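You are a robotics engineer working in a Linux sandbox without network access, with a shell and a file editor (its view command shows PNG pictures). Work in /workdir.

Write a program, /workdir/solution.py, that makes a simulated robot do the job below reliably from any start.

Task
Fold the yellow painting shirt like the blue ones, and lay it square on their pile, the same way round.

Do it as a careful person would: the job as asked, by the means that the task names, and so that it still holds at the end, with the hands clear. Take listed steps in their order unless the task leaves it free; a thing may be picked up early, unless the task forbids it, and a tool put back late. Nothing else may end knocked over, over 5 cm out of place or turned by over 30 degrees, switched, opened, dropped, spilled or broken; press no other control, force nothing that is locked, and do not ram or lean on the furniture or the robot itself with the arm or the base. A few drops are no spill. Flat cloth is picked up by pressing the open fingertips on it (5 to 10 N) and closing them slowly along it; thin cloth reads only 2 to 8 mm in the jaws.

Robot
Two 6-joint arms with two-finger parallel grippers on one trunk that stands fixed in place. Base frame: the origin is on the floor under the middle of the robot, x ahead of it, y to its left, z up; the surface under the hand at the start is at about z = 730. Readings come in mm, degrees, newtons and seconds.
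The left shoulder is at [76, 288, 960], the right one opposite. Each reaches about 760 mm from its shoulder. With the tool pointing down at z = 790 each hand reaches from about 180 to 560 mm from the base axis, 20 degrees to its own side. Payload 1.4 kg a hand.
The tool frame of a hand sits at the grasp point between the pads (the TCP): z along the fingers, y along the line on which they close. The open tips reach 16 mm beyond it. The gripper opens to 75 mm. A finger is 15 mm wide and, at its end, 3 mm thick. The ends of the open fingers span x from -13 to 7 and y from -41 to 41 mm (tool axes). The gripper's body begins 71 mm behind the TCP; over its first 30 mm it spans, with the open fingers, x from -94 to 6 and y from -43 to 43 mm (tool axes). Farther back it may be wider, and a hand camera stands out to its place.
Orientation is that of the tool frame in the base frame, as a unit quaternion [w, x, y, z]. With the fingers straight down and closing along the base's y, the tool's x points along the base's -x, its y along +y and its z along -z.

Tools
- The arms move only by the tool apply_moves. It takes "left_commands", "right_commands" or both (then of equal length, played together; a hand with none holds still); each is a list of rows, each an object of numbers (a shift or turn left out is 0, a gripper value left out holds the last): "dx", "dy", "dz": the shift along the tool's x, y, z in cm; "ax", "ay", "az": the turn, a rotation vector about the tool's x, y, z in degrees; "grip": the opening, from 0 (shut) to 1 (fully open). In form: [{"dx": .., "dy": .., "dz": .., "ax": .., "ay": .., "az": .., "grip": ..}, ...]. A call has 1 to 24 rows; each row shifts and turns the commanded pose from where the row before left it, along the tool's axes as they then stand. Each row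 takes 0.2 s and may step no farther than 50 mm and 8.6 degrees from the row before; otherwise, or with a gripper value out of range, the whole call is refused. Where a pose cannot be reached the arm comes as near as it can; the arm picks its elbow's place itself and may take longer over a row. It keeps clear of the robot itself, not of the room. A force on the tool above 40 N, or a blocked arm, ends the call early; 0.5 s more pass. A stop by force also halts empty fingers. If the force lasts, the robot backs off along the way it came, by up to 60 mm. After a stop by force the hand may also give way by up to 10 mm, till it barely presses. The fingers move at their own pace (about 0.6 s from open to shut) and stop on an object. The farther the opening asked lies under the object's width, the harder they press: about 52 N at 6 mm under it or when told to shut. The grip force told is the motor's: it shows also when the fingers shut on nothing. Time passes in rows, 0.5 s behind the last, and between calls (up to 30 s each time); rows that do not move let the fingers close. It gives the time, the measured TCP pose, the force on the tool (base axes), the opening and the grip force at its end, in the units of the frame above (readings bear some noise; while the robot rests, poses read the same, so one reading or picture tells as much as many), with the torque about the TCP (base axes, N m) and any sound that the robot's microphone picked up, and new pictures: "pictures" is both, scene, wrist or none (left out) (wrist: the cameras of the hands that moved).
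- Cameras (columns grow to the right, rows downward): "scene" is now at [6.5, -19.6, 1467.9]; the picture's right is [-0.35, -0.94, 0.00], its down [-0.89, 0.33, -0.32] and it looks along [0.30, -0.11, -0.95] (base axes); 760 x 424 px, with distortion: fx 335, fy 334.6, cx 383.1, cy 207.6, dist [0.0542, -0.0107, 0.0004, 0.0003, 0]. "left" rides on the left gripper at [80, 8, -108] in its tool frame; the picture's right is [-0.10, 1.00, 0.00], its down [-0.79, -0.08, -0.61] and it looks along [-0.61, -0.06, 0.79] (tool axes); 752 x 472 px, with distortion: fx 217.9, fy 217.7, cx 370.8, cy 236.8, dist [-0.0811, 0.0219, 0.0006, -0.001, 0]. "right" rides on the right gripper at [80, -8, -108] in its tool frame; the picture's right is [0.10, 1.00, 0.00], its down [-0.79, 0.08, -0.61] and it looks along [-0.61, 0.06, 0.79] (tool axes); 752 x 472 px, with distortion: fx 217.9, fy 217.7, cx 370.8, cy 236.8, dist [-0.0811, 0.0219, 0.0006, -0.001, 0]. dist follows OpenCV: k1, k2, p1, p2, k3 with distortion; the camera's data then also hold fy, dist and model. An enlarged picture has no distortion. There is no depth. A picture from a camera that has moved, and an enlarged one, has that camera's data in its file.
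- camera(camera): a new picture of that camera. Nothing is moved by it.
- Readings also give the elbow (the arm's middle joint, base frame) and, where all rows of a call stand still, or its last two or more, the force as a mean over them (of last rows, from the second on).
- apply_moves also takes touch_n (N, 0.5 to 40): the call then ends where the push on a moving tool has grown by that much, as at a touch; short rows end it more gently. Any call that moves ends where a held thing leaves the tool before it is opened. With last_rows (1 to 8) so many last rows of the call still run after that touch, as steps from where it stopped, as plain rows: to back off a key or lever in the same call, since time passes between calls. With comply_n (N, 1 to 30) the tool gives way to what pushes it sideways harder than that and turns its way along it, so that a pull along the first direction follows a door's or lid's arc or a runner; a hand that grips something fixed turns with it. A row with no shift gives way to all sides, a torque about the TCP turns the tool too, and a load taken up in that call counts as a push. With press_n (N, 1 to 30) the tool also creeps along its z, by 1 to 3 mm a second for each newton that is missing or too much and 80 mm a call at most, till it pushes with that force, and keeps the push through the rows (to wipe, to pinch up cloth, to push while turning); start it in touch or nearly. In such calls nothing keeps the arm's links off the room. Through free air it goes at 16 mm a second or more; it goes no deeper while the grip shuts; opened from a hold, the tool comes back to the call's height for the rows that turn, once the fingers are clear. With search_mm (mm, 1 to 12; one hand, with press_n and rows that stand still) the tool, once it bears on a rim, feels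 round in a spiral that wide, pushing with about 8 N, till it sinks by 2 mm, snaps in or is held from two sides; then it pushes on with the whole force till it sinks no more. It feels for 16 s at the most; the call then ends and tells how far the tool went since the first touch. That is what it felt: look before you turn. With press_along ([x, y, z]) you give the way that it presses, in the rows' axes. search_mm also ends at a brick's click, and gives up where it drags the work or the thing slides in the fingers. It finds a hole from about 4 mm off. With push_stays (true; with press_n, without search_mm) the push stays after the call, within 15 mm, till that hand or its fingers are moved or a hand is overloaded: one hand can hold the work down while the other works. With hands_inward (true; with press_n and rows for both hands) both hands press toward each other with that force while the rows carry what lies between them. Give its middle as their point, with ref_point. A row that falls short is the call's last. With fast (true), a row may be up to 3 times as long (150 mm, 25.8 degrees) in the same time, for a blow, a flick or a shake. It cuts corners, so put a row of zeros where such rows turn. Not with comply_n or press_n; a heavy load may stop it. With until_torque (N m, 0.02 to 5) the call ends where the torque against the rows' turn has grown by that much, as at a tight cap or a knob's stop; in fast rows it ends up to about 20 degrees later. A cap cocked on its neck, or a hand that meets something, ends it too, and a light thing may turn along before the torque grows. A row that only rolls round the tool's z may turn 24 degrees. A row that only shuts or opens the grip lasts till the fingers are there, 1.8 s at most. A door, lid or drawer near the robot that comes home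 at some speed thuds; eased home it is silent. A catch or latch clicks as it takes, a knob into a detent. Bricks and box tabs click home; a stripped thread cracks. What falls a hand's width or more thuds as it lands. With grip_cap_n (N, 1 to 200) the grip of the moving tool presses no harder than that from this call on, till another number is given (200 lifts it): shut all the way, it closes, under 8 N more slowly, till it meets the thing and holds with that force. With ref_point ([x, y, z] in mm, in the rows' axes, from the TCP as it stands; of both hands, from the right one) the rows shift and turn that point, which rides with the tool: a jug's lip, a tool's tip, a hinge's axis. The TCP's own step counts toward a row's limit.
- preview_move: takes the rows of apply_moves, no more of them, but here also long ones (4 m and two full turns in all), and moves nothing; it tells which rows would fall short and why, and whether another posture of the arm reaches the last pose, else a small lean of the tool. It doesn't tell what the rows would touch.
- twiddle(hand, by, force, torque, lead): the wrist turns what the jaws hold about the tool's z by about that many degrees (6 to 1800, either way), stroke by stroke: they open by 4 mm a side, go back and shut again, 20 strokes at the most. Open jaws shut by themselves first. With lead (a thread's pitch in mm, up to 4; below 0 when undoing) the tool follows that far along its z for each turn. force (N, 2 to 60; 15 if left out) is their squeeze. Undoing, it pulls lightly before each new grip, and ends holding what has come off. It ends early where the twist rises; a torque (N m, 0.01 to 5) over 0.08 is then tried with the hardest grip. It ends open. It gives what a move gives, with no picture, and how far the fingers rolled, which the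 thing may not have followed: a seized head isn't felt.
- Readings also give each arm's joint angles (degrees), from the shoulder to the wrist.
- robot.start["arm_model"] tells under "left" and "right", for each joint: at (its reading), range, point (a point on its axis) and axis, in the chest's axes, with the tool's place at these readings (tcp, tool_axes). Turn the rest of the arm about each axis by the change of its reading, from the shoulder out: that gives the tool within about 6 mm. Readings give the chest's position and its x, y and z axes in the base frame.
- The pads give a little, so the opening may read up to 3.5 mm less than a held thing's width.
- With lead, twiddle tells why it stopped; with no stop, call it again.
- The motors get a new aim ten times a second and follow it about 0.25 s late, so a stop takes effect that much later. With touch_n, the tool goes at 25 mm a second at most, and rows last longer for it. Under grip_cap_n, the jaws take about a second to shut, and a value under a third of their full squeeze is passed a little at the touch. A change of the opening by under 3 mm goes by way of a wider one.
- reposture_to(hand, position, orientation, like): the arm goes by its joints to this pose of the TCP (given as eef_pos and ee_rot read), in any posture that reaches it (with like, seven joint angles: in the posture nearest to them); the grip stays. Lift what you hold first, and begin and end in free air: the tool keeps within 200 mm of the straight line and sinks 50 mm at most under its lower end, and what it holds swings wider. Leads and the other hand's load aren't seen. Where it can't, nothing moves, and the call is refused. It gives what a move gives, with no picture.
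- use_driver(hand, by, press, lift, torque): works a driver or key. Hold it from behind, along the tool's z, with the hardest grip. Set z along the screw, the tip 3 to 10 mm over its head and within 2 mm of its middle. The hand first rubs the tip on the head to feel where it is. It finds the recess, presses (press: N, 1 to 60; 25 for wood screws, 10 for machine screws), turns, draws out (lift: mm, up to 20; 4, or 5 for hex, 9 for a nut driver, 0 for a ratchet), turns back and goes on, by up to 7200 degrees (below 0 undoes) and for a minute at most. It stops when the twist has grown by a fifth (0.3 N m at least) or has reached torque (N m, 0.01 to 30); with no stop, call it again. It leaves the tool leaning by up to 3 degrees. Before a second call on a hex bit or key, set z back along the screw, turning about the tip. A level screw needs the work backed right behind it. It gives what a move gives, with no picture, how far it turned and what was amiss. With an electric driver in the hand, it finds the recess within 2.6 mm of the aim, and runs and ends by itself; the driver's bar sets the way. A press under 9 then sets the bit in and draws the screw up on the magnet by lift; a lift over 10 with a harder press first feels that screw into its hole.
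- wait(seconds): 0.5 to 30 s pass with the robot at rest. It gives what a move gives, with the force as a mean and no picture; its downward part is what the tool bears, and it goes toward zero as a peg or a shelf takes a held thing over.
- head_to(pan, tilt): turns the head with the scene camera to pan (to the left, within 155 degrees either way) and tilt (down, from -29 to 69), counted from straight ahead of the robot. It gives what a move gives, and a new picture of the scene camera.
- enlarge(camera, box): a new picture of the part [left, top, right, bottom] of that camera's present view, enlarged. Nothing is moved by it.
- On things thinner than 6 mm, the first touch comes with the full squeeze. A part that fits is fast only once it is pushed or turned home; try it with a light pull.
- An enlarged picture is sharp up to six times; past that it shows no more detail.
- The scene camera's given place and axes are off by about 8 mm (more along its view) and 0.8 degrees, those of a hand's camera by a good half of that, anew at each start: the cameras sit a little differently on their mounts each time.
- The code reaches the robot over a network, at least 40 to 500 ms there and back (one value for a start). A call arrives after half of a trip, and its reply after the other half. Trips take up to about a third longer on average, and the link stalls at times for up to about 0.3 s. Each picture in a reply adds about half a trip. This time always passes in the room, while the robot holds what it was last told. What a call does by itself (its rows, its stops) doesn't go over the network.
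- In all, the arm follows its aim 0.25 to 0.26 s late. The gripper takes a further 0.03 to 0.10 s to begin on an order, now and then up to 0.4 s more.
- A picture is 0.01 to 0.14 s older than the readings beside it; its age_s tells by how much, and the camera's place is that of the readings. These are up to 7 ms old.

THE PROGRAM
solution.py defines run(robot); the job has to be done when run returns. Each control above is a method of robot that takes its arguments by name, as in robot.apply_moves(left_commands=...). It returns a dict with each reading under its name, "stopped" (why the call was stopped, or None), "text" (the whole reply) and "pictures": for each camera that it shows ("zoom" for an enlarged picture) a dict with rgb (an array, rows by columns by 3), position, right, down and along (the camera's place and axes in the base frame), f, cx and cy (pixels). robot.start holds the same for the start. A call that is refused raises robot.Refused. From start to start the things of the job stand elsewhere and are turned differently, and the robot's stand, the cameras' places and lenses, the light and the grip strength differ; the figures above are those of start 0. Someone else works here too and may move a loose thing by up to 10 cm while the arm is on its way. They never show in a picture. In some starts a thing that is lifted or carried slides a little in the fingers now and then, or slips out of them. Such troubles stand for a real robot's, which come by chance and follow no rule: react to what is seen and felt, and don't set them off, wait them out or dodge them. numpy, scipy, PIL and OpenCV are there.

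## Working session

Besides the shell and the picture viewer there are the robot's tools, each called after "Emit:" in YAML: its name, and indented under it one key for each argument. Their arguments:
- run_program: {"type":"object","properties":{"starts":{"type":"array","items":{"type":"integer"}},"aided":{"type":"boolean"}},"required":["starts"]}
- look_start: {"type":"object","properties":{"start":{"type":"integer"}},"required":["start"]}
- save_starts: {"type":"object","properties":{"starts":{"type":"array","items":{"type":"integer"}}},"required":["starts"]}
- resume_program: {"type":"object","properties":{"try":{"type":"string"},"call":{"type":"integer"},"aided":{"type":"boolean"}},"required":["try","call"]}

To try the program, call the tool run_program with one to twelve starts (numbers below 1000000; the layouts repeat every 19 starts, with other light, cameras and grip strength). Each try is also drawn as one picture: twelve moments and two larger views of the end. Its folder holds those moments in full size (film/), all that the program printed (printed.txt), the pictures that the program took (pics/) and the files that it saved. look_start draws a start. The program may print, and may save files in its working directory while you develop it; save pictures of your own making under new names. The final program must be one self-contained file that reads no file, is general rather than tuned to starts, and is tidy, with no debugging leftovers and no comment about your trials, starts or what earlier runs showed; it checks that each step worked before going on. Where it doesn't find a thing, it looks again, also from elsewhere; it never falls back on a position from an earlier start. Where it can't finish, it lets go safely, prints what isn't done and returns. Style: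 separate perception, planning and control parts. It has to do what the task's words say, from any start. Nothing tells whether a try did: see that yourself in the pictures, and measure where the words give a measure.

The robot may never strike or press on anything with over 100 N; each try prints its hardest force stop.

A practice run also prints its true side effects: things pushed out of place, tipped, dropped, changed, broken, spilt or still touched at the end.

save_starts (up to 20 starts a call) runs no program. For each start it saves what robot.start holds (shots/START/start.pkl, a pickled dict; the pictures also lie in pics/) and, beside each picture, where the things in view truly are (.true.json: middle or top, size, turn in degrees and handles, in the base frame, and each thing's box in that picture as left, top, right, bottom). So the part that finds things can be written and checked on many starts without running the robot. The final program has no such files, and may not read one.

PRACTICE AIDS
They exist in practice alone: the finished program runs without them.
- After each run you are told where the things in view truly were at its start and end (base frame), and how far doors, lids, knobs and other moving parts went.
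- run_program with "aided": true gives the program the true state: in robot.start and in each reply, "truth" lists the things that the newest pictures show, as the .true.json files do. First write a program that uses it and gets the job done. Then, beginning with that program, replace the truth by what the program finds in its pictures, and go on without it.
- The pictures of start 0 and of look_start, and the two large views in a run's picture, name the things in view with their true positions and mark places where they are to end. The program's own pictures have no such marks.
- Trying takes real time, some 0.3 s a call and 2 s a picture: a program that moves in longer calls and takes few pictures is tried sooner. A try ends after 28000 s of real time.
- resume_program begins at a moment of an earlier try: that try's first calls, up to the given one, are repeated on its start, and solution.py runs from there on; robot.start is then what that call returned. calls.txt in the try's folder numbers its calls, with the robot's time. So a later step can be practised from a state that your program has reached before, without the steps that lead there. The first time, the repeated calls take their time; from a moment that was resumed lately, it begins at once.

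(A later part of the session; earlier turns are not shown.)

View /workdir/pics/m.png

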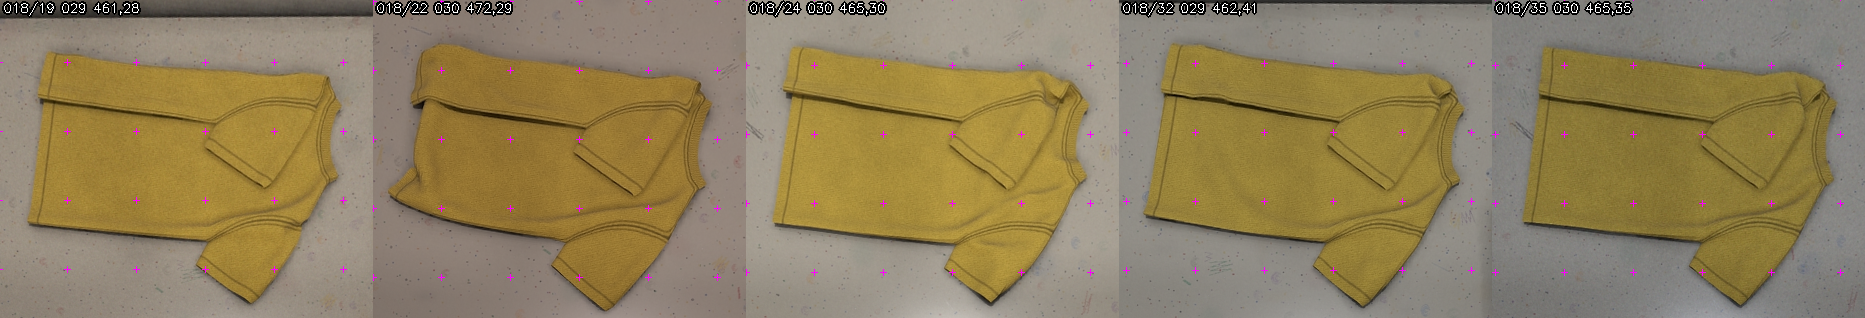

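```bash
cd /workdir && ls && wc -l src/*.py && cat src/a_head.py src/b_perception.py
```

```text
dev
pics
runs
shots
solution.py
src
src_F
start0
   97 src/a_head.py
  239 src/b_perception.py
  391 src/c_planning.py
  262 src/d_control.py
  989 total
"""Fold the yellow shirt like the blue ones and lay it square on their pile.

The job takes three holds:
1. Both hands lift the shirt by one side fold and lay it down to and fro, which
   leaves a strip, face up, with both sides and sleeves underneath.
2. Both hands lift the strip by its middle and lay it down doubled: the packet.
3. The right hand takes the packet by its fold and draws it onto the pile.

Lengths are in mm and angles in degrees, in the base frame unless said otherwise.
"""
from dataclasses import dataclass, field, replace

import cv2
import numpy as np
from scipy import ndimage
from scipy.optimize import least_squares
from scipy.spatial.transform import Rotation, Slerp

LEFT, RIGHT = "left", "right"
BOTH = (LEFT, RIGHT)

TABLE_Z = 730.0
CLOTH_Z = TABLE_Z + 2
PILE_TOP = TABLE_Z + 42

# The plate that carries the arms, as two opposite corners.
PLATE = np.array([[-60.0, -400.0, 868.0], [160.0, 400.0, 893.0]])

# The left half of the shirt's cut: distance from the hem, distance from the middle line.
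HALF_CUT = np.array([(0, 166.5), (264, 166.5), (248, 204), (340, 262), (400, 163),
                     (436, 70), (451, 54), (439, 32), (435, 0)])
SHIRT_CUT = np.vstack([HALF_CUT, HALF_CUT[-2::-1] * [1, -1]])


class Trouble(Exception):
    """A step did not come out as it should."""


# ======================================================================================
# Geometry
# ======================================================================================

def unit(angle):
    """The horizontal direction with this heading."""
    return np.array([np.cos(np.radians(angle)), np.sin(np.radians(angle))])


def heading_of(vector):
    return float(np.degrees(np.arctan2(vector[1], vector[0])))


def wrap(angle):
    return (angle + 180) % 360 - 180


def at(point, z):
    return np.array([point[0], point[1], z], float)


@dataclass
class Frame:
    """A place and a heading on the table; coordinates are (along, to the left)."""
    origin: np.ndarray
    heading: float

    @property
    def axes(self):
        return np.array([unit(self.heading), unit(self.heading + 90)])

    def to_base(self, points):
        return self.origin + np.asarray(points, float) @ self.axes

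    def to_own(self, points):
        return (np.asarray(points, float) - self.origin) @ self.axes.T


@dataclass
class Rectangle(Frame):
    """A frame in the middle of something oblong."""
    length: float
    width: float


TIP_IN_TOOL = np.array([-3.0, 0.0, 16.0])


@dataclass
class Pose:
    """The point between the fingertips, and the tool's axes as columns."""
    tip: np.ndarray
    axes: np.ndarray

    @property
    def tcp(self):
        return self.tip - self.axes @ TIP_IN_TOOL


# ======================================================================================
# Perception
# ======================================================================================

YELLOW_HUE, BLUE_HUE = 24, 106
HUE_SPREAD = {YELLOW_HUE: 7, BLUE_HUE: 10}


class View:
    """A picture together with its camera."""

    def __init__(self, picture):
        self.rgb = np.ascontiguousarray(picture["rgb"], np.uint8)
        self.position = np.array(picture["position"], float)
        self.axes = np.array([picture[name] for name in ("right", "down", "along")], float)
        self.matrix = np.array([[picture["f"], 0, picture["cx"]],
                                [0, picture.get("fy", picture["f"]), picture["cy"]], [0, 0, 1]])
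        self.distortion = np.array(picture.get("dist", np.zeros(5)), float)

    def rays(self, pixels):
        flat = cv2.undistortPointsIter(np.asarray(pixels, float).reshape(-1, 1, 2), self.matrix,
                                       self.distortion, None, None, (3, 50, 1e-8))[:, 0]
        rays = np.c_[flat, np.ones(len(flat))] @ self.axes
        return rays / np.linalg.norm(rays, axis=1, keepdims=True)

    def pixels(self, points):
        own = (np.asarray(points, float) - self.position) @ self.axes.T
        return cv2.projectPoints(own, np.zeros(3), np.zeros(3), self.matrix, self.distortion)[0][:, 0]

    def on_level(self, pixels, z):
        return hit_level(self.position, self.rays(pixels), z)

    def colour_edges(self, hue):
        """The closed edges, in pixels, of all cloth with this hue."""
        fine = cv2.resize(cv2.GaussianBlur(self.rgb, (3, 3), 0.6), None, fx=2, fy=2)
        hsv = cv2.cvtColor(fine, cv2.COLOR_RGB2HSV).astype(np.int16)
        saturation = hsv[..., 1] * (abs(hsv[..., 0] - hue) <= HUE_SPREAD[hue]) * (hsv[..., 2] > 16)
        strong = saturation[(saturation > 80) & (hsv[..., 2] > 70)]
        limit = 0.58 * np.percentile(strong, 70) if len(strong) else 255
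        mask = cv2.medianBlur((saturation > limit).astype(np.uint8), 5)
        contours = cv2.findContours(mask, cv2.RETR_LIST, cv2.CHAIN_APPROX_NONE)[0]
        return [contour[::2, 0] / 2 - 0.25 for contour in contours if len(contour) > 60]


def hit_level(position, rays, z):
    """Where rays from this position come down to the height z."""
    return position[:2] + rays[:, :2] * (z - position[2]) / np.minimum(rays[:, 2:], -0.02)


def hidden(position, points, balls):
    """Which points the plate, or any of the balls (x, y, z, radius), hides from this position."""
    lines = points - position
    with np.errstate(divide="ignore", invalid="ignore"):
        shares = (PLATE[:, None] + [[[-12]], [[12]]] - position) / lines
    behind_plate = np.maximum(shares.min(0).max(1), 0) < np.minimum(shares.max(0).min(1), 1)
    centres = balls[:, :3] - position
    share = np.clip(lines @ centres.T / (lines ** 2).sum(1, keepdims=True), 0, 1)
    miss = np.linalg.norm(share[..., None] * lines[:, None] - centres, axis=2)
    return behind_plate | (miss < balls[:, 3]).any(1)


def area_of(outline):
    return cv2.contourArea(np.asarray(outline, np.float32))


class Shape:
    """Cloth of one hue seen from above: what all the outlines share, less the holes of the print.

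    Its rim may lie at any of the heights; the print lies at the last of them.
    """

    MARGIN = 150

    def __init__(self, hue, heights, outlines, holes=()):
        self.hue, self.heights, self.holes = hue, heights, holes
        self.corner = np.floor(outlines[0].min(0)) - self.MARGIN
        self.size = (np.ptp(outlines[0], axis=0) + 2 * self.MARGIN).astype(int)[::-1]
        self.grid = np.min([self.draw([outline]) for outline in outlines], 0)
        self.area = float(self.grid.sum())
        self.rim_field = self.distance_field(self.grid)
        self.print_field = self.distance_field(1 - self.draw(holes))
        rims = cv2.findContours(self.grid, cv2.RETR_EXTERNAL, cv2.CHAIN_APPROX_NONE)[0]
        self.outline = max(rims, key=len)[:, 0] + self.corner if rims else outlines[0]

    def draw(self, outlines):
        grid = np.zeros(self.size, np.uint8)
        if len(outlines):
            cv2.fillPoly(grid, [np.round(line - self.corner).astype(np.int32) for line in outlines], 1)
        return grid

    @staticmethod
    def distance_field(grid):
        outside = cv2.distanceTransform(1 - grid, cv2.DIST_L2, 5)
        inside = cv2.distanceTransform(grid, cv2.DIST_L2, 5)
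        return cv2.GaussianBlur(np.clip(outside - inside, -400, 400), (0, 0), 1.0)

    def read(self, distances, points):
        return ndimage.map_coordinates(distances, (points - self.corner).T[::-1], output=float,
                                       order=1, mode="nearest")

    def beyond(self, points):
        """How far points lie outside the rim; below zero inside."""
        return self.read(self.rim_field, points)

    def miss(self, position, rays):
        """By how much rays miss the nearest edge of the colour, be it rim or print."""
        rim = np.min([self.beyond(hit_level(position, rays, z)) for z in self.heights], 0)
        dots = self.read(self.print_field, hit_level(position, rays, self.heights[-1]))
        return np.maximum(rim, dots)

    @property
    def print_middle(self):
        if not self.holes:
            return None
        return np.average([hole.mean(0) for hole in self.holes], 0, [area_of(h) for h in self.holes])


def find_cloth(view, hue, heights):
    """The largest piece of cloth with this hue, or None."""
    edges = sorted(view.colour_edges(hue), key=area_of)
    if not edges or area_of(edges[-1]) < 800:
        return None
    rim = edges.pop()
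    holes = [view.on_level(edge, heights[-1]) for edge in edges
             if cv2.pointPolygonTest(rim.astype(np.float32), edge.mean(0), True) > 12]
    return Shape(hue, heights, [view.on_level(rim, z) for z in heights],
                 [hole for hole in holes if area_of(hole) > 150])


def fit_cut(outline, shape, view, balls):
    """Lay the shirt's cut over a shape. Gives the hem's frame, the scale and the share that fits."""
    rim = shape.outline[::4]
    rim = rim[~hidden(view.position, np.c_[rim, np.full(len(rim), CLOTH_Z)], balls)]
    if len(rim) < 50:
        return Frame(np.zeros(2), 0), 1.0, 0.0
    cut = Shape(YELLOW_HUE, (CLOTH_Z,), [outline])

    def misfit(x):
        return np.r_[cut.beyond(Frame(x[:2], x[2]).to_own(rim) / (1 + x[3] / 100)), [x[3]] * 5]

    fits = []
    for heading in range(-135, 181, 45):
        x = np.r_[rim.mean(0) - 240 * unit(heading), heading, 0]
        for softness in (20, 2):
            fit = least_squares(misfit, x, loss="cauchy", f_scale=softness, max_nfev=30)
            x = fit.x
        fits.append(fit)
    fit = min(fits, key=lambda fit: fit.cost)
    return Frame(fit.x[:2], wrap(fit.x[2])), 1 + fit.x[3] / 100, float(np.mean(abs(fit.fun) < 6))


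def fit_rectangle(shape, heading):
    """The rectangle along a shape's four sides, headed as near to this heading as may be."""
    body = cv2.morphologyEx(shape.grid, cv2.MORPH_OPEN, cv2.getStructuringElement(cv2.MORPH_ELLIPSE, (61, 61)))
    middle, _, turn = cv2.minAreaRect(cv2.findNonZero(body if body.any() else shape.grid))
    frame = Frame(shape.corner + middle, heading + (turn - heading + 45) % 90 - 45)

    def misfit(x):
        return (abs(Frame(x[:2], x[2]).to_own(shape.outline)) - x[3:] / 2).max(1)

    x = np.r_[frame.origin, frame.heading, 2 * np.percentile(abs(frame.to_own(shape.outline)), 90, axis=0)]
    x = least_squares(misfit, x, loss="cauchy", f_scale=5).x
    return Rectangle(x[:2], x[2], x[3], x[4])


def camera_shift(view, read, opening):
    """How far a hand's camera sits from its stated place, in tool axes, told by the open fingertips."""
    tips = np.array([read.tcp + read.axes @ [4.4, side * (opening / 2 + 2.3), 16] for side in (-1, 1)])
    seen = []
    for column, row in view.pixels(tips).astype(int):
        patch = cv2.GaussianBlur(view.rgb[row - 30:row + 42, column - 38:column + 38].max(2), (3, 3), 0)
        finger, behind = np.percentile(patch, (4, 50))
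        _, labels = cv2.connectedComponents((patch < finger + 0.35 * (behind - finger)).astype(np.uint8))
        rising = labels[-1][labels[-1] > 0]
        if not len(rising):
            return None
        rows, columns = np.nonzero(labels == np.bincount(rising).argmax())
        if rows.min() == 0:
            return None
        seen.append([column - 38 + columns[rows <= rows.min() + 2].mean(), row - 30 + rows.min()])
    across = [np.eye(3) - np.outer(ray, ray) for ray in view.rays(seen)]
    shift = np.linalg.solve(sum(across) + 0.02 * np.eye(3),
                            sum(a @ (tip - view.position) for a, tip in zip(across, tips)))
    return read.axes.T @ shift if np.linalg.norm(shift) < 22 else None


def has_moved(view, shape):
    """Whether cloth of the shape's hue shows beside it. What hides a part of it does no harm."""
    edges = [edge for edge in view.colour_edges(shape.hue) if area_of(edge) > 400]
    if not edges:
        return False
    rays = view.rays(np.vstack(edges))
    beyond = np.min([shape.beyond(hit_level(view.position, rays, z)) for z in shape.heights], 0)
    return np.mean((beyond > 8) & (beyond < 130)) > 0.08


# How far a hand may be from where it is thought to be: along x, y and z, and turned about them.
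FIRST_DOUBT = np.array([30, 30, 14, 6, 6, 6])
FLAT_DOUBT = np.array([15, 15, 5, 1.5, 1.5, 1.5])
THICK_DOUBT = np.array([15, 15, 0.5, 0.3, 0.3, 1.5])


def locate_hand(view, guess, shape, balls, doubt):
    """The true pose of a hand, from where its camera sees a known shape; and the share that fits."""
    edges = view.colour_edges(shape.hue)
    if not edges:
        return guess, 0.0
    pixels = np.vstack(edges)[::2]
    rays = view.rays(pixels)
    ground = hit_level(view.position, rays, shape.heights[0])
    usable = ((pixels > 3).all(1) & (pixels < np.array(view.rgb.shape[1::-1]) - 4).all(1)
              & (rays[:, 2] < -0.25) & (shape.beyond(ground) < 140)
              & ~hidden(view.position, np.c_[ground, np.full(len(ground), shape.heights[0])], balls))
    rays = rays[usable]
    if len(rays) < 60:
        return guess, 0.0
    weights = np.minimum(1, 1.3 * -rays[:, 2]) ** 1.5
    grain = 2 if np.ptp(shape.heights) < 5 else 4

    def misfit(x):
        turn = Rotation.from_rotvec(x[3:], degrees=True).as_matrix()
        return weights * shape.miss(guess.tip + x[:3] + turn @ (view.position - guess.tip), rays @ turn.T)

    def softened(x, softness):
        misses = misfit(x)
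        return np.r_[misses / np.sqrt((softness ** 2 + misses ** 2) * len(misses) / 60), x / doubt]

    shifts = [np.array([dx, dy, 0, 0, 0, 0.0]) for dx in range(-108, 109, 12) for dy in range(-108, 109, 12)]
    fits = []
    for x in [np.zeros(6)] + sorted(shifts, key=lambda x: (softened(x, 8) ** 2).sum())[:3]:
        for softness in (4 * grain, 2 * grain, grain):
            fit = least_squares(softened, x + 0.01, args=(softness,), x_scale=doubt / 4, max_nfev=25)
            x = fit.x
        fits.append(fit)
    x = min(fits, key=lambda fit: fit.cost).x
    true = Pose(guess.tip + x[:3], Rotation.from_rotvec(x[3:], degrees=True).as_matrix() @ guess.axes)
    return true, float(np.mean(abs(misfit(x)) < 2 * grain))
```

```bash
cd /workdir && cat src/c_planning.py
```

```text
# ======================================================================================
# Planning: the arms
# ======================================================================================

ARM_BASE = {LEFT: np.array([60.0, 300, 960]), RIGHT: np.array([60.0, -300, 960])}
UPPER_ARM, FOREARM, FOREARM_CRANK = 264.0, np.hypot(245, 60), np.arctan2(60, 245)
JOINT_STIFFNESS = np.array([90e3, 90e3, 90e3, 25e3, 25e3, 25e3])  # N mm per radian
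UP = np.array([0, 0, 1.0])

# Balls that cover the gripper's body, the wrist and the camera (tool axes), and the radii along the arm.
TOOL_BALLS = np.array([[-12, 28, -86, 20], [-12, -28, -86, 20], [-76, 28, -86, 20], [-76, -28, -86, 20],
                       [-44, 0, -125, 28], [-44, 0, -166, 30], [35, 0, -115, 12], [87, 0, -117, 27]], float)
RADII = np.r_[TOOL_BALLS[:, 3], 40, 55, 42, 30, 32, 46, 26, 28]

# The leans a hand may choose from: toward its yaw, and to the left of that.
LEANS = np.array([(a, b) for a in range(-44, 85, 4) for b in range(-56, 57, 4) if np.hypot(a - 18, b) <= 67], float)
LEFTMOST_Y = 480


@dataclass
class Key:
    """A place for the fingertips. The hand is turned by yaw and would like its tips to lean so."""
    tip: np.ndarray
    yaw: float
    lean: np.ndarray = field(default_factory=lambda: np.zeros(2))
    firmness: float = 1.0
    level: bool = False

    def raised(self, height):
        return replace(self, tip=self.tip + height * UP)

    def toward(self, other, share):
        return Key(self.tip + share * (other.tip - self.tip), self.yaw + share * (other.yaw - self.yaw),
                   self.lean + share * (other.lean - self.lean), min(self.firmness, other.firmness))


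PARKED = {LEFT: Key(at((270, 360), 965), 0), RIGHT: Key(at((160, -540), 965), -60)}


def tool_axes(yaw, leans):
    """Fingers down and turned by yaw, then with their tips leant by each of the leans."""
    upright = Rotation.from_euler("z", yaw, degrees=True).as_matrix() @ np.diag([-1.0, 1, -1])
    return Rotation.from_rotvec(np.asarray(leans) @ [[0, -1, 0], [1, 0, 0]], degrees=True).as_matrix() @ upright


def key_of(pose):
    fingers = pose.axes[:, 2]
    lean = fingers[:2] * np.degrees(np.arccos(min(1, -fingers[2]))) / max(np.hypot(*fingers[:2]), 1e-9)
    turned = tool_axes(0, lean).T @ pose.axes
    return Key(pose.tip, heading_of((turned[0, 0], -turned[1, 0])), lean)


class Postures:
    """How an arm stands with its tips at one point, for each of several tool orientations."""

    def __init__(self, hand, tip, axes):
        axes = axes.reshape(-1, 3, 3)
        base, fingers, tcp = ARM_BASE[hand], axes[:, :, 2], tip - axes @ TIP_IN_TOOL
        wrist = tcp - 166.3 * fingers - 44 * axes[:, :, 0]
        radius = np.linalg.norm((wrist - base)[:, :2], axis=1, keepdims=True)
        ahead = (wrist - base) * [1, 1, 0] / radius
        across = np.cross(UP, ahead)

        def dot(a, b):
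            return (a * b).sum(1, keepdims=True)

        pitch = np.arctan2(-fingers[:, 2:], dot(fingers, ahead))
        wrist_axis = ahead * np.sin(pitch) + UP * np.cos(pitch)
        out, up = radius - 20 - 74 * np.cos(pitch), (wrist - base)[:, 2:] + 74 * np.sin(pitch)
        span = np.clip(np.hypot(out, up), 20, UPPER_ARM + FOREARM - 0.01)
        lift = np.arctan2(out, up) - np.arccos((UPPER_ARM ** 2 + span ** 2 - FOREARM ** 2) / (2 * UPPER_ARM * span))
        bend = np.arccos((span ** 2 - UPPER_ARM ** 2 - FOREARM ** 2) / (2 * UPPER_ARM * FOREARM))
        angles = np.degrees(np.hstack([
            lift, bend + FOREARM_CRANK, pitch - lift - bend - FOREARM_CRANK + np.pi / 2,
            np.arcsin(np.clip(dot(fingers, across), -1, 1)),
            np.arctan2(dot(axes[:, :, 1], wrist_axis), -dot(axes[:, :, 0], wrist_axis))]))
        stretch = (np.degrees(bend) - 10) / 2 - abs(np.hypot(out, up) - span) / 3
        self.margin = np.hstack([angles - [-88, 2, -88, -88, -118], [118, 175, 88, 88, 118] - angles, stretch]).min(1)

        shoulder = base + 20 * ahead
        elbow = shoulder + UPPER_ARM * (ahead * np.sin(lift) + UP * np.cos(lift))
        knuckle = shoulder + ahead * out + UP * up
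        forearm = [elbow + share * (knuckle - elbow) for share in np.linspace(0, 1, 5)]
        self.joint_points = np.stack([base + 0 * wrist, shoulder, elbow, knuckle, wrist, wrist], 1)
        self.joint_axes = np.stack([UP + 0 * wrist, across, across, across, wrist_axis, fingers], 1)
        self.balls = np.concatenate([
            tcp[:, None] + TOOL_BALLS[:, :3] @ axes.transpose(0, 2, 1),
            np.stack([(shoulder + elbow) / 2, *forearm, wrist + 60 * wrist_axis,
                      (wrist + knuckle) / 2 + 70 * wrist_axis], 1)], 1)


@dataclass
class HandError:
    """How far a hand truly is from where it reads: at its tips, in its wrist joints, and in its camera's place."""
    hand: str
    tip: np.ndarray = field(default_factory=lambda: np.zeros(3))
    wrist: np.ndarray = field(default_factory=lambda: np.zeros(3))
    camera: np.ndarray = None
    sightings: int = 0

    def turn(self, pose, sign=1):
        wrist_axes = Postures(self.hand, pose.tip, pose.axes).joint_axes[:, 3:]
        return Rotation.from_rotvec(sign * self.wrist @ wrist_axes).as_matrix().reshape(pose.axes.shape)

    def as_true(self, read):
        return Pose(read.tip + self.tip, self.turn(read) @ read.axes)

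    def as_read(self, true):
        return Pose(true.tip - self.tip, self.turn(true, -1) @ true.axes)

    def learn(self, read, true):
        wrist_axes = Postures(self.hand, read.tip, read.axes).joint_axes[0, 3:]
        wrist = np.linalg.solve(wrist_axes.T, Rotation.from_matrix(true.axes @ read.axes.T).as_rotvec())
        self.sightings += 1
        self.tip, self.wrist = true.tip - read.tip, self.wrist + (wrist - self.wrist) / self.sightings


@dataclass
class Room:
    """What is known that bears on the hands' ways."""
    errors: dict
    pile: Rectangle = None


def pushing(hand, pose, force):
    """The pose to ask for so that the soft arm stands at this pose and pushes down with this force."""
    arm = Postures(hand, pose.tip, pose.axes)
    levers = np.cross(arm.joint_axes[0], pose.tip - arm.joint_points[0])
    turns = -force * levers[:, 2] / JOINT_STIFFNESS
    return Pose(pose.tip + turns @ levers, Rotation.from_rotvec(turns @ arm.joint_axes[0]).as_matrix() @ pose.axes)


def sight_blockers(hand, pose, opening, own_camera):
    """Balls round the parts of an arm that may stand in a camera's view."""
    parts = np.array([(x, side * (opening / 2 + y), z, radius) for side in (1, -1) for x, y, z, radius in
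                      ((-3, 2, 8, 13), (-3, 3, -8, 16), (-3, 6, -26, 21), (-3, 8, -48, 26),
                       (-20, 25 - opening / 2, -86, 38))] + [(-44, 0, -130, 42)], float)
    gripper = np.c_[pose.tcp + parts[:, :3] @ pose.axes.T, parts[:, 3]]
    if own_camera:
        return gripper
    return np.vstack([gripper, np.c_[Postures(hand, pose.tip, pose.axes).balls[0], RADII]]) + [0, 0, 0, 15]


def crowding(room, wanted, scale):
    return 100 * (np.maximum(wanted - room, 0) / scale) ** 2


class Choices:
    """The ways in which a hand can stand at a key, and what each costs."""

    def __init__(self, hand, key, room):
        own_axes = Frame(np.zeros(2), key.yaw).axes
        self.leans = LEANS @ own_axes
        if key.level:
            self.leans = self.leans[LEANS[:, 1] == 0] + (key.lean @ own_axes[1]) * own_axes[1]
        true, pile = Pose(key.tip, tool_axes(key.yaw, self.leans)), room.pile
        read = room.errors[hand].as_read(true)
        self.balls = balls = Postures(hand, true.tip, true.axes).balls
        off_plate = np.linalg.norm(balls - np.clip(balls, PLATE[0] * [1, 1, 0], PLATE[1]), axis=2)
        off_table = balls[..., 2] - TABLE_Z
        if pile is not None:
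            beside = np.maximum(abs(pile.to_own(balls[..., :2])) - [pile.length / 2, pile.width / 2], 0)
            off_table = np.minimum(off_table, np.hypot(np.linalg.norm(beside, axis=2), balls[..., 2] - PILE_TOP))
        self.costs = (crowding(Postures(hand, read.tip, read.axes).margin, 12, 2)
                      + crowding((off_plate - RADII).min(1), 28, 4) + crowding((off_table - RADII).min(1), 22, 4)
                      + crowding(LEFTMOST_Y - (balls[..., 1] + RADII).max(1), 20, 10)
                      + 0.2 * key.firmness * ((self.leans - key.lean) ** 2).sum(1))


def arms_crowding(balls, other_balls):
    """What it costs that each of several postures comes near one of the other arm."""
    gaps = np.linalg.norm(balls[:, :, None] - other_balls, axis=3) - RADII[:, None] - RADII
    return crowding(gaps.min((1, 2)), 36, 6)


def easiest_pair(options, room):
    """Of (key, extra cost) options for each hand, the two that go best together; and their cost."""
    stances = []
    for hand in BOTH:
        found = []
        for key, extra in options[hand]:
            choice = Choices(hand, key, room)
            found += [(cost + extra, replace(key, lean=lean), balls)
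                      for cost, lean, balls in zip(choice.costs, choice.leans, choice.balls)]
        stances.append(sorted(found, key=lambda stance: stance[0])[:160])
    costs, keys, balls = zip(*stances[0])
    costs, balls = np.array(costs), np.array(balls)
    totals = np.array([costs + cost + 3 * arms_crowding(balls, other) for cost, _, other in stances[1]])
    right, left = np.unravel_index(totals.argmin(), totals.shape)
    return {LEFT: keys[left], RIGHT: stances[1][right][1]}, float(totals.min())


def cheapest_chain(choices, first_lean, other_balls):
    """One choice for each key, so that the hand is at ease, clear of the other arm and turns smoothly."""
    total, before, trail = np.zeros(1), first_lean[None], []
    for choice, other in zip(choices, other_balls):
        ways = total + 0.4 * ((choice.leans[:, None] - before) ** 2).sum(2)
        trail.append(ways.argmin(1))
        total, before = ways.min(1) + choice.costs + arms_crowding(choice.balls, other), choice.leans
    chain = [total.argmin()]
    for back in trail[:0:-1]:
        chain.append(back[chain[-1]])
    return chain[::-1]


def choose_poses(now, keys, room):
    """For each moving hand its poses: where it is now, then at each of the keys."""
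    moving = list(keys[0])
    choices = {hand: [Choices(hand, key[hand], room) for key in keys] for hand in moving}
    balls = {hand: [choice.balls[choice.costs.argmin()] for choice in choices[hand]] if hand in moving
             else [Postures(hand, now[hand].tip, now[hand].axes).balls[0]] * len(keys) for hand in BOTH}
    poses = {}
    for hand in moving * len(moving):
        chain = cheapest_chain(choices[hand], key_of(now[hand]).lean, balls[RIGHT if hand == LEFT else LEFT])
        balls[hand] = [choice.balls[i] for choice, i in zip(choices[hand], chain)]
        poses[hand] = [now[hand]] + [Pose(key[hand].tip, tool_axes(key[hand].yaw, choice.leans[i]))
                                     for key, choice, i in zip(keys, choices[hand], chain)]
    return poses


def plan_route(now, keys, room):
    """Poses close together along the straight lines from key to key."""
    last, dense = {hand: replace(key_of(now[hand]), firmness=np.inf) for hand in keys[0]}, []
    for key in keys:
        parts = 1 + int(max(max(np.linalg.norm(key[hand].tip - last[hand].tip) / 45,
                                abs(key[hand].yaw - last[hand].yaw) / 16) for hand in key))
        dense += [{hand: last[hand].toward(key[hand], i / parts) for hand in key} for i in range(1, parts)] + [key]
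        last = key
    return choose_poses(now, dense, room)


def rows_for(poses, stride, turn_stride):
    """The rows that lead the hands evenly through their poses, at most a stride (mm) in each."""
    turns = {hand: Rotation.from_matrix([pose.axes for pose in way]) for hand, way in poses.items()}
    spans = [np.linalg.norm(np.diff([pose.tip for pose in way], axis=0), axis=1) / stride for way in poses.values()]
    spans += [np.degrees((turn[:-1].inv() * turn[1:]).magnitude()) / turn_stride for turn in turns.values()]
    clock = np.r_[0, np.cumsum(np.max(spans, 0) + 1e-3)]
    ticks = np.linspace(0, clock[-1], int(np.ceil(clock[-1])) + 1)
    rows = {}
    for hand, way in poses.items():
        turn = Slerp(clock, turns[hand])(ticks)
        tips = np.array([np.interp(ticks, clock, part) for part in np.transpose([pose.tip for pose in way])]).T
        shifts = turn[:-1].inv().apply(np.diff(tips - turn.apply(TIP_IN_TOOL), axis=0)) / 10
        steps = np.c_[shifts, (turn[:-1].inv() * turn[1:]).as_rotvec(degrees=True)]
        rows[hand] = [dict(zip(("dx", "dy", "dz", "ax", "ay", "az"), map(float, step))) for step in steps]
    return rows


# ======================================================================================
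# Planning: the folds
# ======================================================================================

FOLD_LINE = 93          # the side folds, from the shirt's middle line
TWISTS = range(-40, 41, 8)   # how far the jaws may stand askew to a fold
RELEASE_LEAN = 30

HEM_GRIPS, SHOULDER_GRIPS = (26, 36, 46), (399, 389, 379)   # where the hands may take the fold, from the hem
FIRST_FOLD_PLACE = Frame(np.array([585.0, 30]), -97)
LAY_OUT = ((-360, 335), (-290, 258), (-200, 170), (-90, 80), (-30, 35), (0, 14))
CARRY_TWIST = 8


class FirstFold:
    """The shirt is lifted by its right fold line and laid out face down, with that side on top."""

    def __init__(self, shirt, room):
        self.shirt = shirt
        self.outward = unit(FIRST_FOLD_PLACE.heading + 90)
        self.grips, self.cost = easiest_pair({
            hand: [(Key(at(shirt.to_base((along, -FOLD_LINE)), CLOTH_Z), shirt.heading + twist, level=True),
                    0.3 * twist ** 2 + (along - places[0]) ** 2) for along in places for twist in TWISTS]
            for hand, places in ((LEFT, HEM_GRIPS), (RIGHT, SHOULDER_GRIPS))}, room)

    def bar(self, middle, height, heading):
        """Both hands with the fold taut between them."""
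        half = np.linalg.norm(self.grips[LEFT].tip - self.grips[RIGHT].tip) / 2
        twists = {hand: key.yaw - self.shirt.heading for hand, key in self.grips.items()}
        twists = {LEFT: twists[LEFT] / 2, RIGHT: max(twists[RIGHT] / 2, CARRY_TWIST)}
        nearest = np.interp(height, (220, 320), PLATE[1, 0] + np.array([58, 20]))
        middle = np.maximum(middle, (nearest + half * abs(unit(heading)[0]), -np.inf))
        return {hand: Key(at(middle + end * half * unit(heading), CLOTH_Z + height), heading + twists[hand])
                for hand, end in zip(BOTH, (-1, 1))}

    def lift(self):
        first = np.mean([key.tip[:2] for key in self.grips.values()], 0)
        last = FIRST_FOLD_PLACE.to_base((0, LAY_OUT[0][0]))
        return [self.bar(first + share * (last - first), height,
                         self.shirt.heading + share * (FIRST_FOLD_PLACE.heading - self.shirt.heading))
                for share, height in ((0.08, 58), (0.3, 148), (0.62, 268), (0.95, 368), (1, 368))]

    def lay(self):
        return [self.bar(FIRST_FOLD_PLACE.to_base((0, distance)), height, FIRST_FOLD_PLACE.heading)
                for distance, height in LAY_OUT]


# The cut as it lies after the first fold, and on it the grips at the hem's corner and the sleeve's tip.
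HALF_FOLDED_CUT = np.vstack([[(0, FOLD_LINE - 4), (428, FOLD_LINE - 4)], SHIRT_CUT[5:]])
FLAP_CORNERS = {LEFT: (-1, -1), RIGHT: (0.15, -1)}   # the ways in which hem corner and sleeve tip stand out
FLAP_INSETS = {LEFT: (24, 17), RIGHT: (-5, 23)}
FLAP_ENDS = {LEFT: (-54, 12), RIGHT: (22, 18)}   # where they are set down: across, and how high
FLAP_ARCHES = {LEFT: 26, RIGHT: 80}


class SecondFold:
    """The other side is taken by hem and sleeve and turned over onto the back."""

    def __init__(self, shirt, outline, room):
        self.shirt = shirt
        self.outward = unit(shirt.heading + 90)
        rim = shirt.to_own(outline)
        self.places = {hand: rim[(rim @ FLAP_CORNERS[hand]).argmax()] + FLAP_INSETS[hand] for hand in BOTH}
        self.grips, self.cost = easiest_pair({
            hand: [(Key(at(shirt.to_base(place), CLOTH_Z), shirt.heading + yaw + twist, level=True), twist ** 2)
                   for twist in TWISTS] for (hand, place), yaw in zip(self.places.items(), (0, 180))}, room)

    def turned(self, hand, angle):
        (along, first), (last, height) = self.places[hand], FLAP_ENDS[hand]
        share = (1 - unit(angle)[0]) / 2
        place = self.shirt.to_base((along, first + share * (last - first)))
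        return Key(at(place, CLOTH_Z + height + FLAP_ARCHES[hand] * unit(angle)[1]), self.grips[hand].yaw,
                   -RELEASE_LEAN * share * self.outward)

    def lay(self):
        return [{hand: self.turned(hand, angle) for hand in BOTH} for angle in range(30, 181, 15)]


SHOULDER_GRIP = (400, 24)   # from the hem, and from the strip's sides
PACKET_END_Y = 100          # the strip is first drawn along till its hem is here, in reach of both hands
CROSS_WAY = ((345, 110), (250, 130), (170, 130), (110, 85), (50, 28))   # from the hem, and how high
CORNER_YAWS = {LEFT: 70, RIGHT: 138}   # the jaws close along the corners' diagonals
CROSS_LEAN = 40


class CrossFold:
    """The strip is taken by its shoulders and its upper half turned over onto the lower."""

    def __init__(self, strip, room):
        self.hem = Frame(strip.to_base((-strip.length / 2, 0)), strip.heading)
        self.outward = -self.hem.axes[0]
        half = strip.width / 2 - SHOULDER_GRIP[1]
        self.sides = {LEFT: -half, RIGHT: half}
        self.grips, self.cost = easiest_pair({
            hand: [(Key(at(self.hem.to_base((SHOULDER_GRIP[0], side)), CLOTH_Z + 2), 
                        strip.heading + CORNER_YAWS[hand] + twist, level=True), twist ** 2) for twist in TWISTS[3:-3]]
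            for hand, side in self.sides.items()}, room)

    def lay(self):
        drawn = max(0, self.hem.origin[1] - PACKET_END_Y)
        way = [(SHOULDER_GRIP[0], 45)] + [(along + drawn, height) for along, height in CROSS_WAY]
        return [{hand: Key(at(self.hem.to_base((along, self.sides[hand])), CLOTH_Z + height), grip.yaw,
                           grip.lean - CROSS_LEAN * np.clip(1.25 - (along - drawn) / 200, 0, 1) * self.outward)
                 for hand, grip in self.grips.items()} for along, height in way]


SPINE_INSET = (20, 24)   # from the packet's fold and from its sides
PLACE_INSET = 10
LAST_STRAIGHT, CURVE_RADIUS = 70, 180
TOW_HEIGHTS = ((0, 35, 65, 90), (90, 104, 96, 50))
OVERSTEER = 15
END_HEIGHT = 66


class Tow:
    """The packet is taken by its fold, drawn low over the table and in a curve up onto the pile."""

    def __init__(self, packet, room):
        self.packet = packet
        self.first = packet.to_base((SPINE_INSET[0] - packet.length / 2, 0))
        self.grips, self.cost = easiest_pair({
            hand: [(Key(tip, packet.heading - 180 + CORNER_YAWS[hand] + twist, level=True), twist ** 2)
                   for twist in TWISTS[3:-3]] for hand, tip in self.tips(self.first, 2, packet.heading).items()}, room)

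    def tips(self, middle, height, heading):
        to_left = (self.packet.width / 2 - SPINE_INSET[1]) * unit(heading + 90)
        return {LEFT: at(middle + to_left, CLOTH_Z + height), RIGHT: at(middle - to_left, CLOTH_Z + height)}

    def pair(self, middle, height, heading):
        """Both hands as they took the packet, carried along with its fold."""
        turn = Frame(np.zeros(2), heading - self.packet.heading)
        return {hand: Key(tip, self.grips[hand].yaw + turn.heading,
                          turn.to_base(self.grips[hand].lean) + 20 * unit(heading))
                for hand, tip in self.tips(middle, height, heading).items()}

    def onto(self, pile):
        end = Frame(pile.to_base((PLACE_INSET - pile.length / 2, 0)), pile.heading)
        pivot = end.to_base((LAST_STRAIGHT, CURVE_RADIUS))
        curve = [(pivot + CURVE_RADIUS * unit(end.heading + turn - 90), np.interp(turn, *TOW_HEIGHTS),
                  end.heading + turn - OVERSTEER) for turn in range(90, -1, -15)]
        way = [(self.first + share * (curve[0][0] - self.first), 40,
                self.packet.heading + share * (end.heading + 90 - self.packet.heading)) for share in (0.1, 0.5)]
        return [self.pair(*place) for place in way + curve + [(end.origin, END_HEIGHT, end.heading)]]
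```

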